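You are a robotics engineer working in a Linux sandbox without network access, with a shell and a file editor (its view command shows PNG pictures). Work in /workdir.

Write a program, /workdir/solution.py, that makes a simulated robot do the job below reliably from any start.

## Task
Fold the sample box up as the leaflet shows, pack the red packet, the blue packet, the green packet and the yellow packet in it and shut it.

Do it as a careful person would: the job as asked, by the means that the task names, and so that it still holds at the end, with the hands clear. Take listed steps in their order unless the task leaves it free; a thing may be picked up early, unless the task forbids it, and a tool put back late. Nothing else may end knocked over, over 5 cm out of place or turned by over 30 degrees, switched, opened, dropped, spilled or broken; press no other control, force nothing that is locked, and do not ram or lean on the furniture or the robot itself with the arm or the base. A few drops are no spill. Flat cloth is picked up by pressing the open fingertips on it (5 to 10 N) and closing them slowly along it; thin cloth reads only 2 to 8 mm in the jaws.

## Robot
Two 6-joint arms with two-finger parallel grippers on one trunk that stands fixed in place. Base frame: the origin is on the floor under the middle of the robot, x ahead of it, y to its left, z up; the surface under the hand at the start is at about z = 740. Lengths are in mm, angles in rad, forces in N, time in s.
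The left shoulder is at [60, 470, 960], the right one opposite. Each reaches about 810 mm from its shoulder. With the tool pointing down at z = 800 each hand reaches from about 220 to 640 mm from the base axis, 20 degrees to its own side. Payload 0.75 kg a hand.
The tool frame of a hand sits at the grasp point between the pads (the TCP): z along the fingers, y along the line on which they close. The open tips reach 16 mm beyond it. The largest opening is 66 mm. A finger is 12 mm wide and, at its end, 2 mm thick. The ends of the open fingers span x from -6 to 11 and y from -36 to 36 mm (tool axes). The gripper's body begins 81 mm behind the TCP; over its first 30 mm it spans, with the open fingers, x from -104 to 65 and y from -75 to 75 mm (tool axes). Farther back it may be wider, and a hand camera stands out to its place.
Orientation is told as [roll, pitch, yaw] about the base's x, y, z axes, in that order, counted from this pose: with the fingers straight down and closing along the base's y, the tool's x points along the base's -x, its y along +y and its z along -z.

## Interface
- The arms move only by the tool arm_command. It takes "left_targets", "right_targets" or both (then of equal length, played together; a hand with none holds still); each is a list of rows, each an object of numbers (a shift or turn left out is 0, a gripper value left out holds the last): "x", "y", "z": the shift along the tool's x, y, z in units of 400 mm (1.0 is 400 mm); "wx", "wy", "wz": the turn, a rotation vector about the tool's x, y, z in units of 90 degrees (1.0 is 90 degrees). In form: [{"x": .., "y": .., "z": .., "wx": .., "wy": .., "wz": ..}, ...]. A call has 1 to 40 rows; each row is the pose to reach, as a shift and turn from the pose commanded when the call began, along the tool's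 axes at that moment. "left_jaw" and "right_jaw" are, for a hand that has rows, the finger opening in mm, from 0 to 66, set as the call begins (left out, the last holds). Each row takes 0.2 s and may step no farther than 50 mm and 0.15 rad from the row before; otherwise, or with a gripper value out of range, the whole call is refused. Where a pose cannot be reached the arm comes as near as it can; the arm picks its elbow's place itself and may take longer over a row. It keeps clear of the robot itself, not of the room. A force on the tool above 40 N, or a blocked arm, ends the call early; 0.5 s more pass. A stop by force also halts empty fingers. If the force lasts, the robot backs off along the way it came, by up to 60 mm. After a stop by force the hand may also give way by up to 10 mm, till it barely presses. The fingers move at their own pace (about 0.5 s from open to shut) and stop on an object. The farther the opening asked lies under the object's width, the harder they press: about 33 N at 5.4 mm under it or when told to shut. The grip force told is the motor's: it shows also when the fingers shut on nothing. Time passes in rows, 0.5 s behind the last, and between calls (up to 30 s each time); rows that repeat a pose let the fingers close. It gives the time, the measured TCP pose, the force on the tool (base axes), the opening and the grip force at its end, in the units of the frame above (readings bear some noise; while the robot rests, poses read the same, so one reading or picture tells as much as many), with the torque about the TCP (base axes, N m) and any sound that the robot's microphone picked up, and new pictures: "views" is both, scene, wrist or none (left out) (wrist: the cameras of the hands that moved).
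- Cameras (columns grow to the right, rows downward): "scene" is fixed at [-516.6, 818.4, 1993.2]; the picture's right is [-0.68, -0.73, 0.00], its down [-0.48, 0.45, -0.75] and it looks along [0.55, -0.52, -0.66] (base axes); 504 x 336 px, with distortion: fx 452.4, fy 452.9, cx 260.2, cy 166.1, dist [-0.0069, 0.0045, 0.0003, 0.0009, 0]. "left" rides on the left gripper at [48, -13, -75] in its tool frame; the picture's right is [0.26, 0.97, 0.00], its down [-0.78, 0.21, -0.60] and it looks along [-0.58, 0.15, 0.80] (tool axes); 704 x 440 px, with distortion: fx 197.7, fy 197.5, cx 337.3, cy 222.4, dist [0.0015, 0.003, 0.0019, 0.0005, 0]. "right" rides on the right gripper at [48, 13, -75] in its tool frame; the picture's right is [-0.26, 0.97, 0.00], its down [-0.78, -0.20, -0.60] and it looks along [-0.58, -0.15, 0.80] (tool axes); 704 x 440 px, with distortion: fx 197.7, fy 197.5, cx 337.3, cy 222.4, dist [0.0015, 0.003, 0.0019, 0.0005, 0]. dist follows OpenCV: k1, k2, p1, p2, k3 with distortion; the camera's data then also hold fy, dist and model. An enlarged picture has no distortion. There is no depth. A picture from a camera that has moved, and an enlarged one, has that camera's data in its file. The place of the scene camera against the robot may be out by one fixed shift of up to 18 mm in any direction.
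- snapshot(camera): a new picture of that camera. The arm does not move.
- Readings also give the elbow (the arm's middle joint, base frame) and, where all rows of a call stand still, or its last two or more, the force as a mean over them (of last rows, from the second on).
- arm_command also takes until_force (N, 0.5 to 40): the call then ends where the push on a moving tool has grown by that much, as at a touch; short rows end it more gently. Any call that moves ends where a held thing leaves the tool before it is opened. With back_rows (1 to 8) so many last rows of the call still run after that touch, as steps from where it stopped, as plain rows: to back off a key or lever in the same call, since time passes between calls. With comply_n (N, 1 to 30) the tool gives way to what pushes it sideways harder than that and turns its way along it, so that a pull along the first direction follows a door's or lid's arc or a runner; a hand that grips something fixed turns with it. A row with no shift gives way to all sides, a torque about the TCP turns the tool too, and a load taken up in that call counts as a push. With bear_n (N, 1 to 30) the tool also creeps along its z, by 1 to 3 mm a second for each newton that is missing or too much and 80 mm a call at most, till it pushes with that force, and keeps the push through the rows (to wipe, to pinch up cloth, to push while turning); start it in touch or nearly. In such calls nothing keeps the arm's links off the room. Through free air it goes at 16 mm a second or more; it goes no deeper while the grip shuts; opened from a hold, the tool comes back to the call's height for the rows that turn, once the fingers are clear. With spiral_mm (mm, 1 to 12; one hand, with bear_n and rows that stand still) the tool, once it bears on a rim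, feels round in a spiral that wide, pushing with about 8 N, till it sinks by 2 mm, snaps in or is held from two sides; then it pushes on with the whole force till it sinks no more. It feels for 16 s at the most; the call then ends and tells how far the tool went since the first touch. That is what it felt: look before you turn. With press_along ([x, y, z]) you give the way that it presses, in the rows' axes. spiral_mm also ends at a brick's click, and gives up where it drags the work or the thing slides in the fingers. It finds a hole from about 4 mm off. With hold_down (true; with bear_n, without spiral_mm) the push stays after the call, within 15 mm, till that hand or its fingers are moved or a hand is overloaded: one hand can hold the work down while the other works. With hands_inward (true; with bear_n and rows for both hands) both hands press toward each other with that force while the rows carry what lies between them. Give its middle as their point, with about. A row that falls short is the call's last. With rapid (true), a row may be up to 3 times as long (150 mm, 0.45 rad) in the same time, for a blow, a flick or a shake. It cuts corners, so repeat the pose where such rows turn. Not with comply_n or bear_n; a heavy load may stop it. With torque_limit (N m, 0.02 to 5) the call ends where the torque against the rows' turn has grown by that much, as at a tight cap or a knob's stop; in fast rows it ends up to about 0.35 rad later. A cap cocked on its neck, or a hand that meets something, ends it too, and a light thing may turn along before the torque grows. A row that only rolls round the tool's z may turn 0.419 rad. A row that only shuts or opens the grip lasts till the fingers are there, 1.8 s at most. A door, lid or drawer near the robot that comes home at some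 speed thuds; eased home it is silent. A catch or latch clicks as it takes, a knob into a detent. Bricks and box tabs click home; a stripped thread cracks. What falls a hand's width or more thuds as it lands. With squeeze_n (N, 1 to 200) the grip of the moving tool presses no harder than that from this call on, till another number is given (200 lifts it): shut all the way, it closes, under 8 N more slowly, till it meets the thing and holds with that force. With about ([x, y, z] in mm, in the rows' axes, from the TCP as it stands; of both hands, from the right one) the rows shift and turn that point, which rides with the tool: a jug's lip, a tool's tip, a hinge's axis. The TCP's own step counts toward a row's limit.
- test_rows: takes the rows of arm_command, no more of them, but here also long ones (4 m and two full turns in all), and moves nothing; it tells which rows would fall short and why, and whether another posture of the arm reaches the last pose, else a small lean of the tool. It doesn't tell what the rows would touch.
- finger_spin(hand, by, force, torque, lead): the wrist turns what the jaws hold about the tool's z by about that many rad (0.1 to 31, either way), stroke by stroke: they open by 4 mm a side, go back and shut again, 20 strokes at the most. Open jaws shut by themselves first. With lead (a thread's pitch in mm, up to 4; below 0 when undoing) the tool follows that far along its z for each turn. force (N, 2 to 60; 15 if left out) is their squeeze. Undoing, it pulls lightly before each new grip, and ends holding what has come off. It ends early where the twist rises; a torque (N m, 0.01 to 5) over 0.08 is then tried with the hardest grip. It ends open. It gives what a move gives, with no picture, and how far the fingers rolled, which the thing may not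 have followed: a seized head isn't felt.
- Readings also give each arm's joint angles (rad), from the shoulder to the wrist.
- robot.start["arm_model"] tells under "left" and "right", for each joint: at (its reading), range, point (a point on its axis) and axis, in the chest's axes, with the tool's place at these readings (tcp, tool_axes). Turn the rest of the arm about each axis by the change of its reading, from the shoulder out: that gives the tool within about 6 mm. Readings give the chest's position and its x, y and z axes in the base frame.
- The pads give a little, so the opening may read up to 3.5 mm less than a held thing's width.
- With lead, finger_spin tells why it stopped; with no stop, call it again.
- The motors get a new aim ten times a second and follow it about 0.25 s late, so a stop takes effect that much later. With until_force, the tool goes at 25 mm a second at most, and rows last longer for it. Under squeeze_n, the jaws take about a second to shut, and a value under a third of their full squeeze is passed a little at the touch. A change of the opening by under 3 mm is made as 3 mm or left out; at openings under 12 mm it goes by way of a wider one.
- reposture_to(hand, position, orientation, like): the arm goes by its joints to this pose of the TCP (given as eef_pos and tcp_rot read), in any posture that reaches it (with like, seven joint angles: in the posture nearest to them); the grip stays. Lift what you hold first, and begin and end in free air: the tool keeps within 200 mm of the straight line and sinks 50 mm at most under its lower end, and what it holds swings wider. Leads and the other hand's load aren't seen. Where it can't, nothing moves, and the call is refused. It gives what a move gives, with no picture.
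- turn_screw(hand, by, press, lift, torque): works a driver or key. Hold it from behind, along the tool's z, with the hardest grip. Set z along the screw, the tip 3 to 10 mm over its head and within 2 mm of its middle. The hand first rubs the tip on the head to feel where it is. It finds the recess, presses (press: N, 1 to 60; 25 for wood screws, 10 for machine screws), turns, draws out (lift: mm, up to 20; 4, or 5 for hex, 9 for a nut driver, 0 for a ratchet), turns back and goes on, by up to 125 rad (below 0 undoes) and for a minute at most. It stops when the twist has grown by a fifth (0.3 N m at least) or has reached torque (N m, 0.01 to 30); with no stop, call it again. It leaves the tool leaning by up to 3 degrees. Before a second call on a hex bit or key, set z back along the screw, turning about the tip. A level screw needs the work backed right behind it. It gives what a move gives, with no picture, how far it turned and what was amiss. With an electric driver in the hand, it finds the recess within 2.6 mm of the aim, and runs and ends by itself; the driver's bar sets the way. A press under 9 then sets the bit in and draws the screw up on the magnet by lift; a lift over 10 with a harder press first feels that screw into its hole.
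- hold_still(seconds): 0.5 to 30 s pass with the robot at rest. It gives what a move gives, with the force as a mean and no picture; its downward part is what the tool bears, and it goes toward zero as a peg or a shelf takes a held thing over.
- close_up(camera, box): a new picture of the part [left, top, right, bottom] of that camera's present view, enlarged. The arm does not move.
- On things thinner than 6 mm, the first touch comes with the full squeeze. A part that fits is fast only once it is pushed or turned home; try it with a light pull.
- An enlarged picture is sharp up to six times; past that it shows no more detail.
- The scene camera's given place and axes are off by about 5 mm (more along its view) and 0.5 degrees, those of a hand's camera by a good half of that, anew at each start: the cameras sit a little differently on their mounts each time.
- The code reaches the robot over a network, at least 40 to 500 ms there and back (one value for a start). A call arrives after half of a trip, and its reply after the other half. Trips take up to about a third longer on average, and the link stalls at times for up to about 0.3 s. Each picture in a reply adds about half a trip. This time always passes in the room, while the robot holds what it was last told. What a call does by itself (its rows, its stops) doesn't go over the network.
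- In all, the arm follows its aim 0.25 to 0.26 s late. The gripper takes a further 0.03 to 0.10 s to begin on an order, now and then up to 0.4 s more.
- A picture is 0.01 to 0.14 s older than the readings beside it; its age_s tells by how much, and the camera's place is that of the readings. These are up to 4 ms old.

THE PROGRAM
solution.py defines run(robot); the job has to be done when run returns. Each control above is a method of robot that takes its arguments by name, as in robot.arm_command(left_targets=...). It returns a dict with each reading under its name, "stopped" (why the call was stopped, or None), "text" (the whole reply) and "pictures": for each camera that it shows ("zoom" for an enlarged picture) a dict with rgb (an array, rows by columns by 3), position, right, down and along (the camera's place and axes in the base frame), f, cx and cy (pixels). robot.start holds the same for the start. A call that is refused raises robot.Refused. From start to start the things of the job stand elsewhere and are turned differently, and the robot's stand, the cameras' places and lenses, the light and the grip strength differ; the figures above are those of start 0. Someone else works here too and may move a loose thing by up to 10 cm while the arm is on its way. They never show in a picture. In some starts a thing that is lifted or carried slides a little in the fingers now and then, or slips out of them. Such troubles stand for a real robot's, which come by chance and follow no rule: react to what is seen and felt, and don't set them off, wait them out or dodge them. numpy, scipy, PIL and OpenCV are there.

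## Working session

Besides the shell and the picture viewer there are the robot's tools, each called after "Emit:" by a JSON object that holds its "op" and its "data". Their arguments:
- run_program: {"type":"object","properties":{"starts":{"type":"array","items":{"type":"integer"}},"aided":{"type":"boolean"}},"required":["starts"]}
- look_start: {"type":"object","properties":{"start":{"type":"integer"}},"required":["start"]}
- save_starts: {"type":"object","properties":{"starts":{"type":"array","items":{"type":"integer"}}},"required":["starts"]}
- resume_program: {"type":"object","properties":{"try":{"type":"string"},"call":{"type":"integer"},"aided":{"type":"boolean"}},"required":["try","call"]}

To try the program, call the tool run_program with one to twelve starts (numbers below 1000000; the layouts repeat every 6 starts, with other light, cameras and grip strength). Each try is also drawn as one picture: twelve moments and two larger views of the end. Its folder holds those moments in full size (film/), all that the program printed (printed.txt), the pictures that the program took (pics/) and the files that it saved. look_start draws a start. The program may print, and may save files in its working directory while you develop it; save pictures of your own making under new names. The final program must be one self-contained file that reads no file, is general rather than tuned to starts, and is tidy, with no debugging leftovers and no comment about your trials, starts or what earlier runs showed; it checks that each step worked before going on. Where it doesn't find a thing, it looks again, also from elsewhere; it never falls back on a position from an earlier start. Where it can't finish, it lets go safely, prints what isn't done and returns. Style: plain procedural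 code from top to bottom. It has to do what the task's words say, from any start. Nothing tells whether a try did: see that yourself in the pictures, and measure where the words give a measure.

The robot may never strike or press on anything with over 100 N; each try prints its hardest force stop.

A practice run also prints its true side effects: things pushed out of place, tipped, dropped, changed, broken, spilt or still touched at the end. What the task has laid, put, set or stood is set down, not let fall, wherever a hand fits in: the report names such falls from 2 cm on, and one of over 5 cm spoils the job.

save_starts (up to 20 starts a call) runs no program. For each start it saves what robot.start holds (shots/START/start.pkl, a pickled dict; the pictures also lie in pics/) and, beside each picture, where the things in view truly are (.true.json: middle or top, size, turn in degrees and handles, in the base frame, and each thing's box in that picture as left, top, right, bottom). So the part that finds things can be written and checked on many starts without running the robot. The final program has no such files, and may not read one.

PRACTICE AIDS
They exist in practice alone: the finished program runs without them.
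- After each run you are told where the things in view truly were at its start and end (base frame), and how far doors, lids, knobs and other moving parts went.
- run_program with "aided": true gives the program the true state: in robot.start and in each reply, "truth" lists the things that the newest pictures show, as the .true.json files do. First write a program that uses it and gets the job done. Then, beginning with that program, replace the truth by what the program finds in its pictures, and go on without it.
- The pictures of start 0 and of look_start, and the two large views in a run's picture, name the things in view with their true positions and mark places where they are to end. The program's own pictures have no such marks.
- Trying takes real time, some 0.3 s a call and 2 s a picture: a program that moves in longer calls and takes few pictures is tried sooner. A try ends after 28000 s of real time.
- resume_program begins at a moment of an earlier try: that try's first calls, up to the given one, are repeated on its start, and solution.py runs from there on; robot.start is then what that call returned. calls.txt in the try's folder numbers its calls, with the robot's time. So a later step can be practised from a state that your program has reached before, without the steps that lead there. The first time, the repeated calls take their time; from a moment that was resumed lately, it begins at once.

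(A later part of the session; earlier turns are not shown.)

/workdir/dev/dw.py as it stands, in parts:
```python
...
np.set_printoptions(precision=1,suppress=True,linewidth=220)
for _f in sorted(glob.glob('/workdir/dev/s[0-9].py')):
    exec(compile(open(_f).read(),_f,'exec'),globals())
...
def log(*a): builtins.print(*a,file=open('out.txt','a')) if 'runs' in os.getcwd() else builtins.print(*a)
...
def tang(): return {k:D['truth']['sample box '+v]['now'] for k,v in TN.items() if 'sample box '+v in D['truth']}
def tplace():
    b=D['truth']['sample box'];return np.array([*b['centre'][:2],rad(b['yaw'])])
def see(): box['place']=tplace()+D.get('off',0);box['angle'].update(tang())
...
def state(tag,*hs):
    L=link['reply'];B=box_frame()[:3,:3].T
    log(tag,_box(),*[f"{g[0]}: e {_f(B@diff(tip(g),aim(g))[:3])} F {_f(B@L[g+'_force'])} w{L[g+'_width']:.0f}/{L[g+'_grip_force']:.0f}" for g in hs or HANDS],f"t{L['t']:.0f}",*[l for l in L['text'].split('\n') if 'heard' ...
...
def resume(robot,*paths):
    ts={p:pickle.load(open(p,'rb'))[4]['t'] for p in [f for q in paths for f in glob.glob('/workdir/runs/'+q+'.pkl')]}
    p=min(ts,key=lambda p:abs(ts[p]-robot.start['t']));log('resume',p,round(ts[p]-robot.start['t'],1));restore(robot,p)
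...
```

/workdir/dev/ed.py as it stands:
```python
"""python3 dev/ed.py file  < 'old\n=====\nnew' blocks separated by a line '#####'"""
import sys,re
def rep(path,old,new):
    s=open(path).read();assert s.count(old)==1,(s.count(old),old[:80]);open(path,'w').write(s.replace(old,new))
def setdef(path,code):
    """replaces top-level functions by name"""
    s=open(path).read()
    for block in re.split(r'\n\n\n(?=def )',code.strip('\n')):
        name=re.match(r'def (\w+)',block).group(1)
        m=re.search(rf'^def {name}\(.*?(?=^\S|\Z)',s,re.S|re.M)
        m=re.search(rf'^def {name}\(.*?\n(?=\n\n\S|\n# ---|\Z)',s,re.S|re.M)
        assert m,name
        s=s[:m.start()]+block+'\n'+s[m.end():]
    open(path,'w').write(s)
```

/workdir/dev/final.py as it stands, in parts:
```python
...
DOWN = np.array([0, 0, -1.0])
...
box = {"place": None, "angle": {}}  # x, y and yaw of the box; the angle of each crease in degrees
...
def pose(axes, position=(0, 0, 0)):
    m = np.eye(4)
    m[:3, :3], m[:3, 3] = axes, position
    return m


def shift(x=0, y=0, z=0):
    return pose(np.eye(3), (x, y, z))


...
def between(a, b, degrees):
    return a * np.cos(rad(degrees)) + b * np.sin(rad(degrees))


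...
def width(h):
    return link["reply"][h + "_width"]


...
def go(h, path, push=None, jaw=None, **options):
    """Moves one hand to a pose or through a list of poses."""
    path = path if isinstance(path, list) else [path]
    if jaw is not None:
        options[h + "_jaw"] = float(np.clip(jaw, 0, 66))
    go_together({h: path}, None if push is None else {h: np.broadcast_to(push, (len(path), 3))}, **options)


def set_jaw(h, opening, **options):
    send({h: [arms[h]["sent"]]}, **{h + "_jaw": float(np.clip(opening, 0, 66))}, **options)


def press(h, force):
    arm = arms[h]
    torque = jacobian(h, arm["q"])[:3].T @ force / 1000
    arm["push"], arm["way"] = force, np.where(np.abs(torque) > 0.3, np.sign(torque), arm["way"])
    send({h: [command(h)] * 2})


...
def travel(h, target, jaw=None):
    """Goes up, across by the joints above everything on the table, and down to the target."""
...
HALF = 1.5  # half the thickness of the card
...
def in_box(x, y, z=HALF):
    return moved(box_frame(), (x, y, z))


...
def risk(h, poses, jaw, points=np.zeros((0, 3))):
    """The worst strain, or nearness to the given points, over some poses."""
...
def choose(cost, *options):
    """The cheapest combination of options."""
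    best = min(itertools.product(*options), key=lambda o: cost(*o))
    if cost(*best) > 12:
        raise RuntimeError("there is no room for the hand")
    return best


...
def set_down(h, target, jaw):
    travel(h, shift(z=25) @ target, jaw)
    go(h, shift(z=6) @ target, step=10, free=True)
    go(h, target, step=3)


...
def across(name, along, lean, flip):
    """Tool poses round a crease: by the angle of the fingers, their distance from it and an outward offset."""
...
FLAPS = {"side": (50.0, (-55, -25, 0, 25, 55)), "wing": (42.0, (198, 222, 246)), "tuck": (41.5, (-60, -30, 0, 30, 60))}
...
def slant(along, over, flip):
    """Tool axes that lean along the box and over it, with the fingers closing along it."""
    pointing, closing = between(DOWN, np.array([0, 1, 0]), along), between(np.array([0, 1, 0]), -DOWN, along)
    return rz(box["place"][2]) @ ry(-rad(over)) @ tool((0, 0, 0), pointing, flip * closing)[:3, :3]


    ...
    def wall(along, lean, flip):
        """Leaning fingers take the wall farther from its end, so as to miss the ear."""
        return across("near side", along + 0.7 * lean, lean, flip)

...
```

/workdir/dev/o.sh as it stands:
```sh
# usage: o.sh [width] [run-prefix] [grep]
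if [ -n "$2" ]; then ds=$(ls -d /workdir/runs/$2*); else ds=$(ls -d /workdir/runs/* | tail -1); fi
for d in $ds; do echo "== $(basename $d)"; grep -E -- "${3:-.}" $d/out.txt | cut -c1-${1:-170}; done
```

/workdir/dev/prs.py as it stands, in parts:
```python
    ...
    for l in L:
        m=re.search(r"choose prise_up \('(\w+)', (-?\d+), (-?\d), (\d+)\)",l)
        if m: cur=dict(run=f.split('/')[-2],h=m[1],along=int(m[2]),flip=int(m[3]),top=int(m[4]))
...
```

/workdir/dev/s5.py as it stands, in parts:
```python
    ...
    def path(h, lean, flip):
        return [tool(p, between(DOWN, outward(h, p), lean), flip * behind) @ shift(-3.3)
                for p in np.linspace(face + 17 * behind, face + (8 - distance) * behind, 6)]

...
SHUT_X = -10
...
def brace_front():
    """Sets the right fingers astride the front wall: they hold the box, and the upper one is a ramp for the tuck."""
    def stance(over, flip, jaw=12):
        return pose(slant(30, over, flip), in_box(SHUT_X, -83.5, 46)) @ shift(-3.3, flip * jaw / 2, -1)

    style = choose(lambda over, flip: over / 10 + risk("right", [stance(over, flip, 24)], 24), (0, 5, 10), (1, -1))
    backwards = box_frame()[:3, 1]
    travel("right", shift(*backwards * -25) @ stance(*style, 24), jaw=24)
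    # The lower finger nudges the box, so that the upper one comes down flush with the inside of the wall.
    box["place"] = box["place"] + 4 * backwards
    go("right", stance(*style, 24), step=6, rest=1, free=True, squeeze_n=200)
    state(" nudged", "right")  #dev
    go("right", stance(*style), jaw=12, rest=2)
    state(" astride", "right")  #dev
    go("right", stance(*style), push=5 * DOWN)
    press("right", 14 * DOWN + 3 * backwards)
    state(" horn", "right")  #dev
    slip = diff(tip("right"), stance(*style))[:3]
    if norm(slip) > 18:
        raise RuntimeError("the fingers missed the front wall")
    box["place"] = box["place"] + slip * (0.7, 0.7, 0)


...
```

Emit:
{"op": "run_program", "data": {"starts": [42,43,45], "aided": true}}

```text
start 42: the program ran to its end; ended at 1496 s after 617 calls; force stops 0; side effects: sample box flap is still touched; picture: runs/082_start42/film.png
truly, at the start (base frame, mm): sample box middle [478.0, 32.0, 741.0], turned -2.0 degrees; red packet middle [391.0, -224.0, 753.0], turned 9.0 degrees; sample box inside top [478.0, 34.0, 743.0], turned -2.0 degrees; blue packet middle [383.0, -301.0, 753.0], turned -2.0 degrees; green packet middle [496.0, -220.0, 753.0], turned 4.0 degrees; yellow packet middle [574.0, -291.0, 753.0], turned -6.0 degrees; sample box left side middle [351.0, 37.0, 741.0], turned to 0.0 degrees (shut 90.0, open 0.0); sample box left back ear middle [356.0, 144.0, 741.0], turned to 0.0 degrees (shut 90.0, open 0.0); sample box left front ear middle [347.0, -70.0, 741.0], turned to -0.0 degrees (shut 90.0, open 0.0); sample box inner wall middle [471.0, -131.0, 741.0], turned to -0.0 degrees (shut 90.0, open 0.0); sample box wall top middle [472.0, -103.0, 741.0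], turned to -0.0 degrees (shut 90.0, open 0.0); sample box back wall middle [482.0, 139.0, 741.0], turned to -0.0 degrees (shut 90.0, open 0.0); sample box front wall middle [474.0, -74.0, 741.0], turned to -0.0 degrees (shut 90.0, open 0.0); sample box left lid wing middle [370.0, 248.0, 741.0], turned to 0.0 degrees (shut 90.0, open 0.0); sample box lid middle [486.0, 240.0, 741.0], turned to 0.0 degrees (shut 90.0, open 0.0); sample box right front ear middle [600.0, -80.0, 741.0], turned to -0.0 degrees (shut 90.0, open 0.0)
truly, at the end (base frame, mm): sample box middle [414.0, -8.0, 741.0], turned 13.0 degrees; red packet middle [450.0, 32.0, 756.0], turned 13.0 degrees; sample box inside top [414.0, -6.0, 743.0], turned 13.0 degrees; blue packet middle [366.0, 12.0, 756.0], turned 13.0 degrees; green packet middle [461.0, -22.0, 756.0], turned 13.0 degrees; yellow packet middle [379.0, -42.0, 756.0], turned 14.0 degrees; sample box lid flap middle [418.0, -23.0, 898.0], turned to 85.2 degrees (shut 90.0, open 0.0); sample box lid middle [403.0, 40.0, 849.0], turned to 55.6 degrees (shut 90.0, open 0.0); sample box wall top middle [432.0, -84.0, 791.0], turned to 94.0 degrees (shut 90.0, open 0.0); sample box front wall middle [433.0, -87.0, 767.0], turned to 89.5 degrees (shut 90.0, open 0.0); sample box inner wall middle [431.0, -80.0, 766.0], turned to 85.1 degrees (shut 90.0, open 0.0); sample box left lid wing middle [312.0, 1.0, 840.0], turned to 87.3 degrees (shut 90.0, open 0.0); sample box right lid wing middle [502.0, 45.0, 840.0], turned to 87.2 degrees (shut 90.0, open 0.0); sample box back wall middle [394.0, 79.0, 766.0], turned to 72.8 degrees (shut 90.0, open 0.0); sample box left back ear middle [325.0, 53.0, 767.0], turned to 88.5 degrees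 (shut 90.0, open 0.0); sample box left side middle [315.0, -30.0, 767.0], turned to 89.8 degrees (shut 90.0, open 0.0)
truly, parts that move: sample box left side turns from 90 (shut) to 0 (open) degrees: 0 at the start, 0 to 137.2 on the way, 89.8 at the end; sample box left back ear turns from 90 (shut) to 0 (open) degrees: 0 at the start, -3.9 to 143 on the way, 88.5 at the end; sample box left front ear turns from 90 (shut) to 0 (open) degrees: -0 at the start, -3.8 to 144.5 on the way, 89.6 at the end; sample box inner wall turns from 90 (shut) to 0 (open) degrees: -0 at the start, -0 to 107.5 on the way, 85.1 at the end; sample box wall top turns from 90 (shut) to 0 (open) degrees: -0 at the start, -0.5 to 98.3 on the way, 94 at the end; sample box back wall turns from 90 (shut) to 0 (open) degrees: -0 at the start, -1.8 to 86.4 on the way, 72.8 at the end; sample box front wall turns from 90 (shut) to 0 (open) degrees: -0 at the start, -4.1 to 90.5 on the way, 89.5 at the end; sample box left lid wing turns from 90 (shut) to 0 (open) degrees: 0 at the start, 0 to 146.7 on the way, 87.3 at the end
shut: the lid met an obstacle
shut: the lid met an obstacle
shut: the lid met an obstacle
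shut: the lid met an obstacle
Not done: shut the box

start 43: the program ran to its end; ended at 2473 s after 881 calls; force stops 0; side effects: none; picture: runs/082_start43/film.png
truly, at the start (base frame, mm): sample box middle [414.0, 1.0, 741.0], turned 2.0 degrees; red packet middle [400.0, -215.0, 753.0], turned 3.0 degrees; sample box inside top [413.0, 2.0, 743.0], turned 2.0 degrees; blue packet middle [336.0, -303.0, 753.0], turned 6.0 degrees; green packet middle [517.0, -230.0, 753.0], turned -2.0 degrees; yellow packet middle [477.0, -335.0, 753.0], turned 14.0 degrees; sample box left side middle [287.0, -4.0, 741.0], turned to 0.0 degrees (shut 90.0, open 0.0); sample box left back ear middle [283.0, 102.0, 741.0], turned to 0.0 degrees (shut 90.0, open 0.0); sample box left front ear middle [291.0, -111.0, 741.0], turned to -0.0 degrees (shut 90.0, open 0.0); sample box back wall middle [410.0, 107.0, 741.0], turned to -0.0 degrees (shut 90.0, open 0.0); sample box front wall middle [417.0, -106.0, 741.0], turned to -0.0 degrees (shut 90.0, open 0.0); sample box wall top middle [418.0, -134.0, 741.0], turned to -0.0 degrees (shut 90.0, open 0.0); sample box left lid wing middle [290.0, 208.0, 741.0], turned to 0.0 degrees (shut 90.0, open 0.0); sample box inner wall middle [419.0, -162.0, 741.0], turned to -0.0 degrees (shut 90.0, open 0.0); sample box lid middle [406.0, 209.0, 741.0], turned to 0.0 degrees (shut 90.0, open 0.0); sample box right side middle [540.0, 5.0, 741.0], turned to 0.0 degrees (shut 90.0, open 0.0)
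truly, at the end (base frame, mm): sample box wall top middle [421.0, -93.0, 791.0], turned to 93.9 degrees (shut 90.0, open 0.0); sample box lid flap middle [419.0, -85.0, 774.0], turned to 88.1 degrees (shut 90.0, open 0.0); sample box front wall middle [421.0, -96.0, 767.0], turned to 89.5 degrees (shut 90.0, open 0.0); sample box lid middle [400.0, -10.0, 793.0], turned to 91.3 degrees (shut 90.0, open 0.0); sample box left lid wing middle [306.0, -37.0, 774.0], turned to 87.9 degrees (shut 90.0, open 0.0); sample box right side middle [500.0, 8.0, 767.0], turned to 89.8 degrees (shut 90.0, open 0.0); sample box left side middle [303.0, -41.0, 767.0], turned to 89.8 degrees (shut 90.0, open 0.0); sample box back wall middle [382.0, 64.0, 767.0], turned to 87.4 degrees (shut 90.0, open 0.0); leaflet middle [750.0, 19.0, 873.0], turned -100.0 degrees
truly, parts that move: sample box left side turns from 90 (shut) to 0 (open) degrees: 0 at the start, 0 to 136.7 on the way, 89.8 at the end; sample box left back ear turns from 90 (shut) to 0 (open) degrees: 0 at the start, -3.2 to 141 on the way, 89.4 at the end; sample box left front ear turns from 90 (shut) to 0 (open) degrees: -0 at the start, -3.1 to 140.5 on the way, 89.6 at the end; sample box back wall turns from 90 (shut) to 0 (open) degrees: -0 at the start, -1.6 to 90.5 on the way, 87.4 at the end; sample box front wall turns from 90 (shut) to 0 (open) degrees: -0 at the start, -3.2 to 90.6 on the way, 89.5 at the end; sample box wall top turns from 90 (shut) to 0 (open) degrees: -0 at the start, -0.2 to 98.4 on the way, 93.9 at the end; sample box left lid wing turns from 90 (shut) to 0 (open) degrees: 0 at the start, 0 to 145.3 on the way, 87.9 at the end; sample box inner wall turns from 90 (shut) to 0 (open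) degrees: -0 at the start, -0 to 108.8 on the way, 85.2 at the end
shut: the lid met an obstacle
The box is folded, packed and shut.

start 45: the program ran to its end; ended at 2106 s after 912 calls; force stops 0; side effects: none; picture: runs/082_start45/film.png
truly, at the start (base frame, mm): sample box middle [424.0, -20.0, 741.0], turned -6.0 degrees; red packet middle [396.0, -264.0, 753.0], turned -5.0 degrees; sample box inside top [424.0, -19.0, 743.0], turned -6.0 degrees; blue packet middle [323.0, -343.0, 753.0], turned 10.0 degrees; green packet middle [527.0, -253.0, 753.0], turned 28.0 degrees; yellow packet middle [515.0, -344.0, 753.0], turned 9.0 degrees; sample box left side middle [298.0, -8.0, 741.0], turned to 0.0 degrees (shut 90.0, open 0.0); sample box left back ear middle [309.0, 98.0, 741.0], turned to 0.0 degrees (shut 90.0, open 0.0); sample box back wall middle [435.0, 86.0, 741.0], turned to -0.0 degrees (shut 90.0, open 0.0); sample box inner wall middle [408.0, -182.0, 741.0], turned to -0.0 degrees (shut 90.0, open 0.0); sample box left front ear middle [288.0, -115.0, 741.0], turned to -0.0 degrees (shut 90.0, open 0.0); sample box front wall middle [414.0, -126.0, 741.0], turned to -0.0 degrees (shut 90.0, open 0.0); sample box wall top middle [411.0, -155.0, 741.0], turned to -0.0 degrees (shut 90.0, open 0.0); sample box left lid wing middle [329.0, 202.0, 741.0], turned to 0.0 degrees (shut 90.0, open 0.0); sample box lid middle [445.0, 187.0, 741.0], turned to 0.0 degrees (shut 90.0, open 0.0); sample box right side middle [550.0, -33.0, 741.0], turned to 0.0 degrees (shut 90.0, open 0.0)
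truly, at the end (base frame, mm): sample box wall top middle [422.0, -100.0, 792.0], turned to 89.6 degrees (shut 90.0, open 0.0); sample box lid flap middle [420.0, -92.0, 774.0], turned to 88.1 degrees (shut 90.0, open 0.0); sample box front wall middle [423.0, -103.0, 767.0], turned to 89.4 degrees (shut 90.0, open 0.0); sample box lid middle [400.0, -17.0, 793.0], turned to 91.4 degrees (shut 90.0, open 0.0); sample box left lid wing middle [307.0, -45.0, 774.0], turned to 87.8 degrees (shut 90.0, open 0.0); sample box left side middle [304.0, -50.0, 767.0], turned to 89.5 degrees (shut 90.0, open 0.0); sample box right side middle [500.0, 2.0, 767.0], turned to 89.5 degrees (shut 90.0, open 0.0); sample box back wall middle [381.0, 56.0, 767.0], turned to 87.4 degrees (shut 90.0, open 0.0)
truly, parts that move: sample box left side turns from 90 (shut) to 0 (open) degrees: 0 at the start, 0 to 137 on the way, 89.5 at the end; sample box left back ear turns from 90 (shut) to 0 (open) degrees: 0 at the start, -3.7 to 147.8 on the way, 89.4 at the end; sample box back wall turns from 90 (shut) to 0 (open) degrees: -0 at the start, -1.9 to 90.5 on the way, 87.4 at the end; sample box inner wall turns from 90 (shut) to 0 (open) degrees: -0 at the start, -0.2 to 108.8 on the way, 89.6 at the end; sample box left front ear turns from 90 (shut) to 0 (open) degrees: -0 at the start, -3.6 to 145.4 on the way, 89.6 at the end; sample box front wall turns from 90 (shut) to 0 (open) degrees: -0 at the start, -4.6 to 90.6 on the way, 89.4 at the end; sample box wall top turns from 90 (shut) to 0 (open) degrees: -0 at the start, -0.8 to 98.3 on the way, 89.6 at the end; sample box left lid wing turns from 90 (shut) to 0 (open) degrees: 0 at the start, 0 to 142.9 on the way, 87.8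 at the end
stand_up: the far side would not stand up
The box is folded, packed and shut.
```

```bash
cd /workdir; sh dev/o.sh 120 082 'on top|^  10 |seated|^  off' | sed 's/box [0-9,-]* //'; sh dev/o.sh 175 082_start42 '' | sed -n '/STEP 11/,/STEP 12/p' | tail -4; sh dev/o.sh 175 082_start42 '' | sed -n '/STEP 13/,$p' | sed 's/ t[0-9]*$//' | head -48
```

```text
== 082_start42
  on top front=90 inner=99 r: e 1,-1,0 F 1,0,5 w0/26 t633
  10 top=84 inner=96 r: e 1,-1,-0 F 3,2,14 w0/26 t634
  seated fs=89 top=90 inner=89 r: e 1,-1,-1 F 3,1,20 w0/26 t642
  off  r: e 1,-1,-2 F 1,-0,-2 w0/26 t644
== 082_start43
  on top front=90 inner=99 r: e 1,-1,1 F -0,-2,5 w0/26 t860
  10 inner=99 r: e 1,-1,0 F -2,-3,13 w0/26 t861
  seated top=90 inner=89 r: e 1,-1,-1 F 2,2,20 w0/26 t870
  off  r: e 1,-1,-1 F 1,0,-2 w0/25 t872
== 082_start45
  on top front=90 inner=99 r: e -1,1,1 F 1,1,2 w0/18 t1221
  10 top=82 inner=97 r: e -1,1,0 F -1,-1,12 w0/18 t1222
  seated top=90 inner=89 r: e -1,1,-1 F -0,-2,17 w0/18 t1230
  off  r: e -0,1,-4 F 0,1,-2 w0/18 t1232
  wall nw=92 box 428,18,0 l: e 0,-1,-1 F -1,2,3 w2/21 t1002
  raised ns=90 nbe=89 top=87 inner=92 lid=2 box 428,18,0 l: e 1,-0,-3 F -4,7,-3 w2/20 r: e -2,0,-2 F 3,3,24 w0/0 t1015
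look err -0.8,-1.3,0.3 nbe-4 fbe-3 top-5 inner+6 tuck+2 | 0.0 | nbe=85 fbe=84 back=32 lid=-0 nw=87 box 429,18,0 c398 t1044 r865 cpu15
=== STEP 12 pack the packets
=== STEP 13 shut the box
checkpoint 13 call 469
  choose brace_front (0, 1) 0.0
 nudged  box 417,-20,15 r: e 0,-2,0 F -5,-2,1 w25/0
 astride back=30 box 416,-14,15 r: e 0,1,0 F 2,1,2 w12/0
 horn  box 416,-14,15 r: e -1,1,-2 F 4,-2,13 w13/3
  choose shut (-35, 0, 1) 1.0
 143 ffe=91 front=90 lid=52 box 415,-14,15 l: e -4,-0,0 F -2,5,2 w0/3 r: e -1,2,-2 F 2,-2,14 w13/3
 149 lid=58 box 415,-14,15 l: e -4,-0,0 F -2,6,3 w0/3 r: e -1,2,-2 F 2,-3,14 w13/2
 155 lid=64 tuck=88 box 415,-14,15 l: e -3,-0,1 F -3,7,4 w0/3 r: e -1,2,-2 F 2,-2,14 w13/2
 160 lid=69 tuck=93 box 415,-14,15 l: e -3,0,0 F -2,5,4 w0/4 r: e -1,2,-2 F 3,-2,15 w13/2
 164 lid=73 tuck=96 box 415,-14,15 l: e -4,1,-0 F -3,6,6 w0/3 r: e -1,1,-2 F 2,-2,13 w13/2
 166 top=88 inner=91 lid=74 box 415,-14,15 l: e -4,2,1 F -5,11,9 w0/3 r: e -1,2,-2 F 4,-2,12 w13/2
 168 top=90 inner=89 box 415,-14,15 l: e -3,2,4 F -4,15,13 w0/3 r: e -1,1,-3 F 3,-3,12 w13/2
 170 top=93 inner=86 tuck=97 box 415,-14,15 z743 tilt1 l: e -3,1,9 F -7,18,17 w0/3 r: e -1,0,-3 F 2,-4,14 w13/2
 172 top=94 inner=85 box 415,-15,15 z746 tilt3 l: e -3,-2,14 F -7,22,20 w0/3 r: e -1,-2,-3 F 1,-6,17 w13/1
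 148 ffe=90 lid=63 tuck=85 box 415,-15,15 l: e -4,0,-4 F 2,-6,-1 w0/3 r: e -1,1,-3 F 3,-1,13 w13/3
 149  box 415,-15,15 l: e -4,1,-2 F -3,6,2 w0/3 r: e -1,1,-3 F 3,-3,13 w13/3
 155 lid=67 box 415,-15,15 l: e -3,1,-1 F -2,7,1 w0/3 r: e -1,1,-3 F 3,-2,13 w13/2
 160 lid=71 tuck=92 box 415,-15,15 l: e -3,0,-1 F -1,7,4 w0/4 r: e -1,1,-3 F 3,-3,14 w13/2
 164 lid=74 tuck=95 box 415,-15,15 l: e -3,1,-1 F -2,7,5 w0/4 r: e -1,1,-3 F 3,-2,12 w13/2
 166 tuck=97 box 415,-15,15 l: e -3,1,0 F -2,8,8 w0/3 r: e -1,1,-3 F 3,-2,14 w13/2
 168  box 415,-15,15 l: e -3,2,4 F -3,16,12 w0/3 r: e -1,1,-3 F 3,-4,12 w13/1
 170  box 415,-15,15 z743 tilt1 l: e -3,1,8 F -6,19,18 w0/3 r: e -1,0,-3 F 2,-4,15 w13/2
 172 tuck=98 box 416,-15,15 z743 tilt1 l: e -3,0,12 F -5,21,20 w0/3 r: e -1,-1,-3 F 1,-5,16 w13/1
 174  box 416,-15,15 z745 tilt2 l: e -2,-1,17 F -7,23,24 w0/3 r: e -0,-2,-3 F 1,-6,16 w13/1
 176  box 416,-16,15 z746 tilt3 l: e -2,-3,22 F -7,24,25 w0/3 r: e -0,-3,-3 F 0,-6,16 w12/1
 148 lid=63 tuck=85 box 416,-16,15 l: e -5,0,-4 F 4,-6,-2 w0/3 r: e -0,-1,-3 F 2,-2,12 w13/2
MISHAP shut the lid met an obstacle c497
  mishap  box 416,-16,15 l: e -5,0,-4 F 4,-6,-2 w0/3 r: e -0,-1,-3 F 2,-2,12 w13/2
look err -0.3,-2.6,0.6 nbe-8 fbe-2 top-12 inner+13 back-28 lid+2 | 0.01 | nbe=88 front=90 back=73 lid=42 box 416,-15,14 c505 t1261 r1073 cpu18
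  choose brace_front (0, 1) 0.0
 nudged nbe=87 fbe=87 back=48 box 416,-15,14 r: e 1,-2,-0 F -4,-2,1 w24/0
 astride back=48 box 415,-8,14 r: e 0,0,-0 F 2,1,2 w12/0
 horn front=90 box 415,-8,14 r: e -1,1,-3 F 2,-4,13 w13/2
  choose shut (-35, 0, 1) 0.8
 143 back=82 lid=61 box 415,-8,14 l: e -4,0,-2 F -2,6,2 w0/4 r: e -1,1,-3 F 2,-2,13 w13/2
 149 back=85 lid=66 box 415,-8,14 l: e -4,1,-3 F -2,5,1 w0/4 r: e -1,1,-3 F 1,-3,14 w13/3
 155 lid=68 box 415,-8,14 l: e -3,1,-4 F -4,8,3 w0/4 r: e -1,1,-3 F 2,-4,13 w13/2
 160 lid=70 tuck=93 box 415,-8,14 l: e -3,1,-4 F -3,7,3 w0/4 r: e -1,1,-3 F 2,-4,15 w13/2
 164 lid=74 tuck=95 box 415,-8,14 l: e -3,2,-3 F -4,8,7 w0/4 r: e -1,1,-3 F 2,-4,13 w13/2
 166  box 415,-8,14 l: e -3,2,1 F -5,16,13 w0/5 r: e -0,0,-3 F 3,-5,16 w12/2
 168  box 415,-8,14 z743 tilt1 l: e -3,2,6 F -6,19,17 w0/4 r: e -0,-0,-3 F 2,-5,15 w12/1
 170  box 415,-8,14 z743 tilt1 l: e -3,2,9 F -7,20,20 w0/3 r: e 0,-1,-3 F 2,-6,16 w12/1
 172 lid=73 tuck=96 box 415,-9,14 z745 tilt2 l: e -2,-0,14 F -8,23,23 w0/4 r: e 0,-2,-3 F 2,-6,16 w12/1
 148 lid=65 tuck=85 box 416,-9,14 l: e -4,1,-5 F 4,-7,-2 w0/4 r: e -0,-0,-2 F 1,-3,14 w13/2
 149  box 416,-9,14 l: e -3,2,-3 F -3,5,1 w0/4 r: e -0,-0,-2 F 2,-4,13 w13/2
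 155 lid=68 box 416,-9,14 l: e -3,2,-4 F -2,5,2 w0/4 r: e -0,-0,-2 F 2,-5,14 w13/2
```

View /workdir/runs/082_start42/film.png

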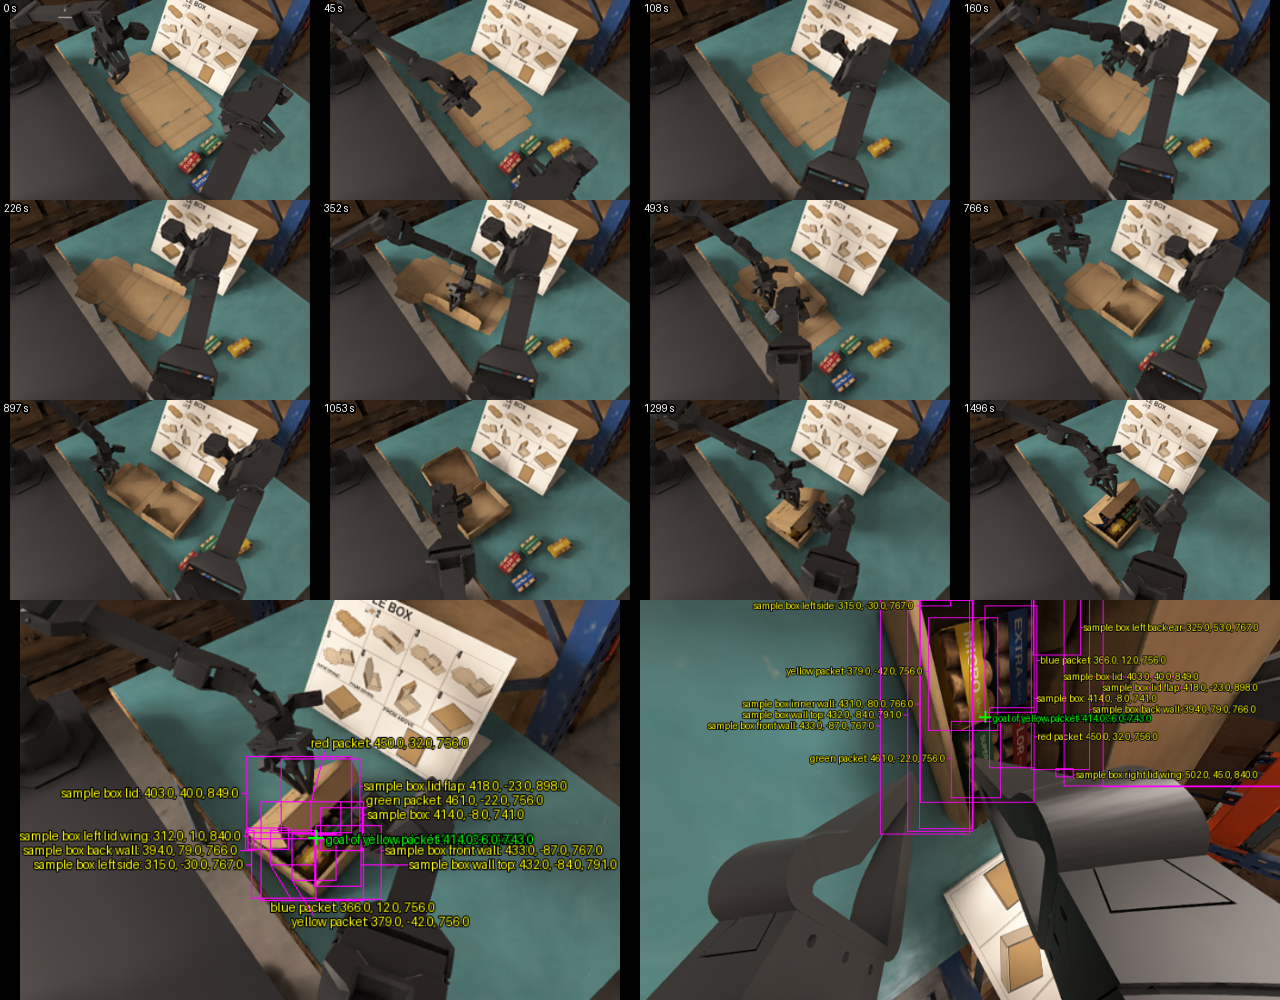

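```bash
cd /workdir && for d in runs/079* runs/080* runs/081* runs/082*; do echo "$(basename $d)"; grep -E '^ (horn  |horn [a-z]+=|164 |horn out)|MISHAP shut' $d/out.txt | sed -E 's/box [0-9,-]+ //; s/ l: e .* r: e/ r:/; s/ t[0-9]+$//; s/F [-0-9,]+ //; s/(nw|fw|ffe|front|nbe|fbe)=[0-9]+ //g' | head -9 | tr '\n' '|' | cut -c1-420; echo; done; sh dev/o.sh 175 082_start42 '' | tail -5
```

```text
079_start24
 horn top=80 inner=99 r: e -6,4,-8 w14/4| 164 lid=72 tuck=101 r: -7,4,-9 w14/4| horn out back=87 lid=82 tuck=92 r: 1,1,3 w11/0|

080_start31
 horn  r: e -0,0,-1 w13/2| 164 lid=74 tuck=97 r: -1,1,-1 w13/2| 164 lid=74 tuck=97 r: -0,0,-3 w13/2| horn out r: 1,1,2 w12/0|

080_start32
 horn top=81 inner=98 back=30 r: e -2,2,-2 w13/2| 164 top=85 inner=94 lid=68 tuck=102 z749 tilt5 r: -5,-0,-9 w13/7| 164 lid=76 tuck=103 z743 tilt1 r: -7,3,-10 w14/10| horn out back=86 lid=81 tuck=92 r: 0,1,2 w12/0|

080_start33
 horn top=82 inner=97 back=30 r: e -1,0,-1 w13/3| 164 lid=74 tuck=101 r: -5,3,-8 w13/6| horn out back=86 lid=82 tuck=92 r: 2,1,5 w11/0|MISHAP shut the lid did not stay shut c633|

081_start34
 horn  r: e -4,7,-7 w13/5| 164 lid=74 tuck=102 r: -6,7,-9 w14/7| horn out back=88 lid=80 tuck=94 r: 1,2,5 w11/0|

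081_start35
 horn back=30 r: e -5,4,-7 w13/5| 164 lid=74 tuck=102 r: -8,5,-9 w14/7| horn out back=88 lid=80 tuck=94 r: 0,0,2 w11/0|

081_start36
 horn  r: e -2,1,-3 w13/2| 164 lid=73 tuck=102 r: -8,3,-9 w14/6| horn out back=88 lid=79 tuck=94 r: -0,-0,1 w11/0|

081_start38
 horn inner=99 r: e -3,2,-7 w13/4| 164 top=80 tuck=101 z746 tilt3 r: -5,1,-10 w14/5| 164 lid=73 tuck=103 r: -7,3,-12 w15/12| horn out back=86 lid=80 tuck=92 r: 1,0,2 w10/0|

081_start40
 horn  r: e -6,5,-7 w14/3| 164 lid=74 tuck=103 r: -9,4,-11 w14/7| horn out back=87 lid=82 tuck=92 r: 2,0,5 w11/0|

081_start41
 horn back=30 r: e -5,3,-7 w13/4| 164 lid=74 tuck=102 r: -7,5,-9 w14/9| horn out back=89 tuck=95 r: 1,0,5 w11/0|

082_start42
 horn  r: e -1,1,-2 w13/3| 164 lid=73 tuck=96 r: -1,1,-2 w13/2| 164 lid=74 tuck=95 r: -1,1,-3 w13/2|MISHAP shut the lid met an obstacle c497| horn r: e -1,1,-3 w13/2| 164 lid=74 tuck=95 r: -1,1,-3 w13/2| 164 lid=74 tuck=95 r: -0,-0,-2 w12/2|MISHAP shut the lid met an obstacle c532| horn  r: e -1,0,-2 w12/2|

082_start43
 horn  r: e -1,0,-2 w13/2| 164 lid=74 tuck=97 r: -1,2,-2 w13/2| 164 tuck=93 z746 tilt3 r: -0,-3,-3 w12/0|MISHAP shut the lid met an obstacle c828| horn r: e -1,0,-3 w13/2| 164 lid=74 tuck=97 r: -1,0,-3 w13/1| 164 lid=74 tuck=97 r: -0,-1,-3 w13/2| horn out r: 1,1,0 w12/0|

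082_start45
 horn  r: e -5,1,-8 w13/6| 164 lid=75 tuck=102 r: -6,2,-9 w13/7| horn out back=89 lid=80 tuck=95 r: 3,3,7 w10/0|

 174 lid=73 box 417,-13,14 z747 tilt4 l: e -1,-3,19 F -7,21,23 w0/1 r: e 0,-4,-2 F -0,-8,18 w12/1 t1488
 148 lid=64 tuck=85 box 417,-13,14 l: e -3,-1,-3 F 2,-6,-2 w0/0 r: e 0,-1,-3 F 3,-3,14 w12/2 t1491
MISHAP shut the lid met an obstacle c613
  mishap  box 417,-13,14 l: e -3,-1,-3 F 2,-6,-2 w0/0 r: e 0,-1,-3 F 3,-3,14 w12/2 t1491
NOT DONE shut the box
```

```bash
cd /workdir && for r in 080_start32 081_start38; do sh dev/o.sh 175 $r '' | sed -n '/^ horn /,/horn out/p' | sed -E 's/ t[0-9]+$//; s/box [0-9,-]+ //' | head -19; done; sh dev/o.sh 140 082_start45 '' | sed -n '/STEP 3/,/STEP 4/p' | grep -E 'choose|^  N|top|->' | sed -E 's/ t[0-9]+$//' | paste - - - - | sed -E 's/choose prise_up//; s/box [0-9,-]+ //; s/ +/ /g' | cut -c1-200 | head -20
```

```text
 horn ffe=91 top=81 inner=98 back=30 r: e -2,2,-2 F 2,-2,14 w13/2
  choose shut (-35, 0, 1) 0.7
 143 ffe=90 top=82 inner=97 lid=54 l: e -3,-1,-2 F -2,7,2 w0/3 r: e -6,3,-7 F 4,-1,11 w13/6
 149 lid=60 tuck=88 l: e -3,-1,-2 F -3,8,4 w0/3 r: e -6,3,-7 F 3,-1,12 w13/5
 155 lid=66 tuck=96 l: e -3,-1,-2 F -3,7,3 w0/4 r: e -6,3,-7 F 4,-1,11 w13/5
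 160 lid=67 tuck=99 z743 tilt1 l: e -3,-1,4 F -4,13,12 w0/2 r: e -5,2,-8 F 2,-4,10 w13/5
 164 top=85 inner=94 lid=68 tuck=102 z749 tilt5 l: e -3,-5,14 F -5,13,16 w0/3 r: e -5,-0,-9 F 4,-3,10 w13/7
 148 lid=62 tuck=89 z743 tilt1 l: e -3,-1,-4 F 3,-6,-2 w0/4 r: e -6,2,-10 F 4,-1,9 w14/11
 149 lid=62 z743 tilt1 l: e -2,-2,-1 F -1,2,0 w0/4 r: e -6,2,-10 F 4,-1,10 w14/11
 155 back=90 lid=66 tuck=97 z743 tilt1 l: e -1,-0,-1 F -2,7,2 w0/2 r: e -6,2,-10 F 4,-2,10 w14/10
 160 lid=71 tuck=101 z743 tilt1 l: e -1,0,-3 F -3,6,4 w0/3 r: e -7,2,-10 F 4,1,8 w14/11
 164 lid=76 tuck=103 fw=87 z743 tilt1 l: e -2,0,-5 F -3,8,4 w0/3 r: e -7,3,-10 F 4,-1,10 w14/10
 166 lid=79 tuck=104 z742 tilt1 l: e -2,1,-7 F -2,6,4 w0/3 r: e -7,3,-10 F 4,0,10 w14/11
STOP stopped in row 4 (right hand): the held thing left the tool; the commanded pose is now the measured one []
 horn out back=86 lid=81 tuck=92 l: e -3,-1,-7 F -1,2,0 w0/3 r: e 0,1,2 F 2,1,-2 w12/0
 horn inner=99 r: e -3,2,-7 F 5,-1,9 w13/4
  choose shut (-35, 0, 1) 0.6
 143 lid=51 l: e -0,-2,3 F -3,6,2 w0/2 r: e -5,4,-9 F 5,-0,10 w14/6
 149 lid=57 l: e -0,-2,3 F -3,6,2 w0/2 r: e -5,4,-9 F 4,0,9 w14/6
 155 lid=62 tuck=94 l: e -0,-2,4 F -2,7,4 w0/2 r: e -5,4,-9 F 4,0,9 w14/5
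 160 lid=67 tuck=99 l: e -0,-1,3 F -2,8,4 w0/2 r: e -5,4,-9 F 4,-1,10 w14/6
 164 top=80 tuck=101 z746 tilt3 l: e -0,-4,13 F -4,14,13 w0/2 r: e -5,1,-10 F 2,-3,9 w14/5
 166 tuck=103 z748 tilt5 l: e -0,-7,17 F -4,11,16 w0/2 r: e -5,0,-11 F 4,-3,7 w14/5
 148 lid=61 tuck=87 l: e -2,-1,-4 F 2,-7,-2 w0/2 r: e -7,4,-12 F 1,-2,8 w15/11
 149 tuck=86 l: e -2,-0,-1 F -2,5,1 w0/2 r: e -7,3,-12 F 2,-0,9 w15/12
 155 lid=63 tuck=96 l: e -1,-1,2 F -3,7,3 w0/2 r: e -7,3,-12 F 3,-2,9 w15/12
 160 lid=68 tuck=101 l: e -1,-2,1 F -3,9,3 w0/2 r: e -7,3,-12 F 1,-2,9 w15/11
 164 lid=73 tuck=103 l: e -1,-1,-0 F -1,5,4 w0/2 r: e -7,3,-12 F 2,-2,9 w15/12
 166 lid=76 fw=87 l: e -1,-1,-2 F -2,6,5 w0/2 r: e -7,4,-12 F 2,-2,9 w15/12
 168 lid=78 tuck=105 l: e -1,-0,-2 F -2,6,3 w0/2 r: e -7,4,-12 F 1,-1,10 w15/11
STOP stopped in row 4 (right hand): the held thing left the tool; the commanded pose is now the measured one []
 horn out back=86 lid=80 tuck=92 l: e -4,-4,-1 F -0,-1,1 w0/3 r: e 1,0,2 F -0,-0,-4 w10/0
 ('left', 25, 1, 54) 0.0	 N10.5 fs=5 l: e -1,-0,-1 F 5,-6,21 w63/9	 top fs=0 box 409,121,21 l: e -6,-1,-8 F -2,-4,22 w44/0	far side 0 -> 0
 ('left', 25, 1, 54) 0.0	 N12 fs=5 l: e -0,0,-1 F 5,-4,22 w63/11	 top fs=0 box 409,122,21 l: e -6,-0,-9 F -1,-3,24 w42/0	far side 0 -> 0
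 ('left', 0, 1, 54) 0.0	 N9 fs=5 l: e -1,-2,-1 F 8,-9,19 w64/8	 top fs=0 box 406,123,21 l: e -8,-2,-10 F 1,-8,21 w41/0	far side 0 -> 0
 ('left', 0, 1, 54) 0.0	 N13.5 fs=5 l: e -2,0,-1 F 6,-5,23 w64/13	 top fs=0 box 404,124,21 l: e -8,-1,-10 F 0,-6,22 w40/0	far side 0 -> 0
 ('left', 0, 1, 54) 0.0	 N10.5 fs=5 l: e -2,-0,-1 F 4,-7,26 w65/8	 top fs=0 box 402,124,21 l: e -9,-1,-10 F -2,-6,23 w40/0	far side 0 -> 1
 ('left', 0, 1, 54) 0.0	 N12 l: e -0,-1,-2 F 7,-8,22 w42/0	 top box 400,125,20 l: e 0,-1,-4 F 4,-7,23 w40/0	far side 1 -> 1
 ('left', 0, 1, 54) 0.0	 N9 fs=5 l: e -1,-1,-2 F 5,-6,25 w63/9	 top fs=0 box 391,126,21 l: e -7,-1,-10 F 0,-7,22 w40/0	far side 1 -> 1
 ('left', 0, 1, 54) 0.0	 N13.5 fs=5 l: e 0,1,-1 F 7,-6,23 w61/13	 top fs=0 box 388,128,20 l: e -6,0,-9 F 2,-6,23 w40/0	far side 1 -> 1
 ('left', -25, 1, 54) 0.0	 N10.5 fs=5 l: e -2,-1,-1 F 6,-9,23 w64/11	 top fs=0 box 384,129,21 l: e -9,-2,-10 F 1,-8,21 w41/0	far side 1 -> 1
 ('left', -25, 1, 54) 0.0	 N12 fs=5 l: e -1,1,-2 F 5,-6,25 w63/11	 top fs=0 box 380,132,20 l: e -7,0,-10 F 0,-6,22 w40/0	far side 1 -> 1
 ('left', -25, 1, 54) 0.0	 N9 fs=5 l: e -1,0,-2 F 5,-6,24 w64/8	 top fs=0 box 378,132,20 l: e -8,-0,-10 F -0,-5,23 w40/0	far side 1 -> 0
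 ('left', -25, 1, 54) 0.0	 N13.5 l: e 1,0,-2 F 6,-5,24 w42/0	 top box 373,133,20 l: e 2,0,-5 F 4,-7,23 w40/0	far side 0 -> 1
 ('left', -25, 1, 54) 0.0	 N10.5 l: e -1,-1,-1 F 4,-6,23 w43/0	 top box 362,136,20 l: e -1,-1,-5 F 5,-6,24 w39/0	far side 1 -> 0
 ('left', -55, 1, 54) 0.0	 N12 fs=5 l: e -1,1,-2 F 5,-5,25 w64/12	 top fs=0 box 355,138,20 l: e -8,0,-10 F 0,-7,22 w41/0	far side 0 -> -0
 ('left', -55, 1, 54) 0.0	 N9 fs=4 l: e -1,2,-2 F 4,-5,25 w59/9	 top fs=1 box 352,139,20 l: e -7,1,-8 F 2,-7,22 w40/0	far side -0 -> 1
 ('left', -55, 1, 54) 0.0	 N13.5 fs=6 l: e -1,-0,-1 F 6,-8,22 w63/13	 top fs=9 box 348,140,20 l: e -4,-0,-8 F 3,-6,22 w44/0	far side 1 -> 10
 ('left', -55, 1, 54) 0.0	 N10.5 fs=14 l: e -2,-1,-1 F 4,-4,24 w63/11	 top fs=65 box 341,142,20 l: e 4,2,-7 F 7,-7,21 w46/9	far side 10 -> 36
 choose overbend ('left', 55, 0, 1, 27) 0.9	far side 36 -> 82		
```

```bash
cd /workdir && python3 - <<'E'
import sys;sys.path.insert(0,'/workdir/dev')
from ed import *
rep('/workdir/dev/s5.py','''    def stance(over, flip, jaw=12):
        return pose(slant(30, over, flip), in_box(SHUT_X, -83.5, 46)) @ shift(-3.3, flip * jaw / 2, -1)

    style = choose(lambda over, flip: over / 10 + risk("right", [stance(over, flip, 24)], 24), (0, 5, 10), (1, -1))''',
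'''    def stance(over, flip, jaw=16, height=37):
        return pose(slant(30, over, flip), in_box(SHUT_X, -83.5, height)) @ shift(-3.3, flip * jaw / 2, -1)

    style = choose(lambda over, flip: over / 10 + risk("right", [stance(over, flip, 24)], 24), (0, 5, 10), (1, -1))''')
rep('/workdir/dev/s5.py','''    travel("right", shift(*backwards * -25) @ stance(*style, 24), jaw=24)
    # The lower finger nudges the box, so that the upper one comes down flush with the inside of the wall.
    box["place"] = box["place"] + 4 * backwards
    go("right", stance(*style, 24), step=6, rest=1, free=True, squeeze_n=200)
    state(" nudged", "right")  #dev
    go("right", stance(*style), jaw=12, rest=2)
    state(" astride", "right")  #dev
    go("right", stance(*style), push=5 * DOWN)''','''    travel("right", shift(*backwards * -25) @ stance(*style, 24, 46), jaw=24)
    # The lower finger nudges the box, so that the upper one comes down inside the wall.
    box["place"] = box["place"] + 4 * backwards
    go("right", stance(*style, 24, 46), step=6, rest=1, free=True, squeeze_n=200)
    state(" nudged", "right")  #dev
    go("right", stance(*style, 16, 46), jaw=16, rest=2)
    state(" astride", "right")  #dev
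    go("right", stance(*style), push=5 * DOWN, step=3)''')
E
grep checkpoint runs/082_start45/out.txt | head -5; grep 'checkpoint 13' runs/082_start42/out.txt
cat > solution.py <<'E'
import sys;sys.path.insert(0,'/workdir/dev')
from dw import *
def trial(name,tilt,squeeze,pr=12,h='left',along=25,flip=1):
    see();length=FLAPS[name[-4:]][0]
    def arc(jaw):
        at=across(name,along,0,flip);foot=min(jaw,63)-length
        return lambda a: at(90+a,between(HALF,foot,a)+1,jaw/2+0.3+between(-foot,HALF,a))
    set_down(h,arc(66)(tilt),66);press(h,pr*DOWN);set_jaw(h,44,squeeze_n=5)
    w0=width(h);at=arc(max(width(h),length));out=[tang()[name]]
    go(h,at(tilt+2.4),push=30*DOWN,rate=0.04);out.append(tang()[name])
    go(h,at(tilt+4.4),rate=0.02,squeeze_n=squeeze);out.append(tang()[name]);w1=width(h)
    for a in (4,6,8,10):
        go(h,at(a));out.append(tang()[name])
        if out[-1]<2 or out[-1]>13: break
    w2=width(h)
    go(h,at(0),push=12*DOWN);set_jaw(h,66);go(h,shift(z=40)@at(0),push=np.zeros(3),step=12)
    log(name,tilt,squeeze,pr,f'w {w0:.0f} {w1:.0f} {w2:.0f}',np.array(out),'rest',tang()[name],tplace()[:2])
@guarded
def run(robot):
    resume(robot,'082_start45/ck_03')
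    for tilt,sq,pr in ((-2.4,10.5,12),(-3.4,10.5,12),(-4.4,10.5,12),(-1.4,10.5,12),(-5.4,10.5,12),(-2.4,10.5,20),(-3.4,10.5,20),(-4.4,10.5,20),(-2.4,10.5,6),(-3.4,10.5,6),(-2.4,10.5,12)):
        trial('far side',tilt,sq,pr)
E
```

```text
checkpoint 00 call 0 t0
checkpoint 01 call 39 t99
checkpoint 02 call 43 t108
checkpoint 03 call 112 t260
checkpoint 04 call 368 t817
checkpoint 13 call 469 t1187
```

Emit:
{"op": "resume_program", "data": {"try": "082_start45", "call": 112, "aided": true}}

```text
start 45: the program ran to its end; ended at 465 s after 145 calls; force stops 0; side effects: none; picture: runs/083_start45/film.png
truly, at the start (base frame, mm): sample box middle [424.0, -20.0, 741.0], turned -6.0 degrees; red packet middle [396.0, -264.0, 753.0], turned -5.0 degrees; sample box inside top [424.0, -19.0, 743.0], turned -6.0 degrees; blue packet middle [323.0, -343.0, 753.0], turned 10.0 degrees; green packet middle [527.0, -253.0, 753.0], turned 28.0 degrees; yellow packet middle [515.0, -344.0, 753.0], turned 9.0 degrees; sample box left side middle [298.0, -8.0, 741.0], turned to 0.0 degrees (shut 90.0, open 0.0); sample box left back ear middle [309.0, 98.0, 741.0], turned to 0.0 degrees (shut 90.0, open 0.0); sample box back wall middle [435.0, 86.0, 741.0], turned to -0.0 degrees (shut 90.0, open 0.0); sample box inner wall middle [408.0, -182.0, 741.0], turned to -0.0 degrees (shut 90.0, open 0.0); sample box left front ear middle [288.0, -115.0, 741.0], turned to -0.0 degrees (shut 90.0, open 0.0); sample box front wall middle [414.0, -126.0, 741.0], turned to -0.0 degrees (shut 90.0, open 0.0); sample box wall top middle [411.0, -155.0, 741.0], turned to -0.0 degrees (shut 90.0, open 0.0); sample box left lid wing middle [329.0, 202.0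, 741.0], turned to 0.0 degrees (shut 90.0, open 0.0); sample box lid middle [445.0, 187.0, 741.0], turned to 0.0 degrees (shut 90.0, open 0.0); sample box right side middle [550.0, -33.0, 741.0], turned to 0.0 degrees (shut 90.0, open 0.0)
truly, at the end (base frame, mm): sample box middle [381.0, 110.0, 742.0], turned 24.0 degrees; red packet middle [396.0, -264.0, 753.0], turned -5.0 degrees; sample box inside top [381.0, 111.0, 743.0], turned 24.0 degrees; blue packet middle [323.0, -343.0, 753.0], turned 10.0 degrees; green packet middle [527.0, -253.0, 753.0], turned 28.0 degrees; yellow packet middle [515.0, -344.0, 753.0], turned 9.0 degrees; sample box right side middle [497.0, 162.0, 743.0], turned to 3.1 degrees (shut 90.0, open 0.0); sample box right back ear middle [453.0, 258.0, 743.0], turned to 0.2 degrees (shut 90.0, open 0.0); sample box right front ear middle [541.0, 64.0, 743.0], turned to 0.0 degrees (shut 90.0, open 0.0); sample box back wall middle [337.0, 207.0, 742.0], turned to 0.0 degrees (shut 90.0, open 0.0); sample box right lid wing middle [401.0, 350.0, 742.0], turned to 0.1 degrees (shut 90.0, open 0.0); sample box front wall middle [425.0, 12.0, 742.0], turned to 0.0 degrees (shut 90.0, open 0.0); sample box wall top middle [437.0, -14.0, 742.0], turned to -0.1 degrees (shut 90.0, open 0.0); sample box lid middle [296.0, 300.0, 741.0], turned to -0.0 degrees (shut 90.0, open 0.0); sample box inner wall middle [448.0, -39.0, 742.0], turned to 0.1 degrees (shut 90.0, open 0.0); sample box left side middle [266.0, 58.0, 742.0], turned to 0.0 degrees (shut 90.0, open 0.0)
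truly, parts that move: sample box left side turns from 90 (shut) to 0 (open) degrees: 0 at the start, 0 to 0 on the way, 0 at the end; sample box left back ear turns from 90 (shut) to 0 (open) degrees: 0 at the start, 0 to 0 on the way, 0 at the end; sample box back wall turns from 90 (shut) to 0 (open) degrees: -0 at the start, -0 to -0 on the way, 0 at the end; sample box inner wall turns from 90 (shut) to 0 (open) degrees: -0 at the start, -0 to 0.1 on the way, 0.1 at the end; sample box left front ear turns from 90 (shut) to 0 (open) degrees: -0 at the start, -0 to -0 on the way, 0 at the end; sample box front wall turns from 90 (shut) to 0 (open) degrees: -0 at the start, -0 to 0.1 on the way, 0 at the end; sample box wall top turns from 90 (shut) to 0 (open) degrees: -0 at the start, -0.1 to -0 on the way, -0.1 at the end; sample box left lid wing turns from 90 (shut) to 0 (open) degrees: 0 at the start, 0 to 0.1 on the way, 0.1 at the end
```

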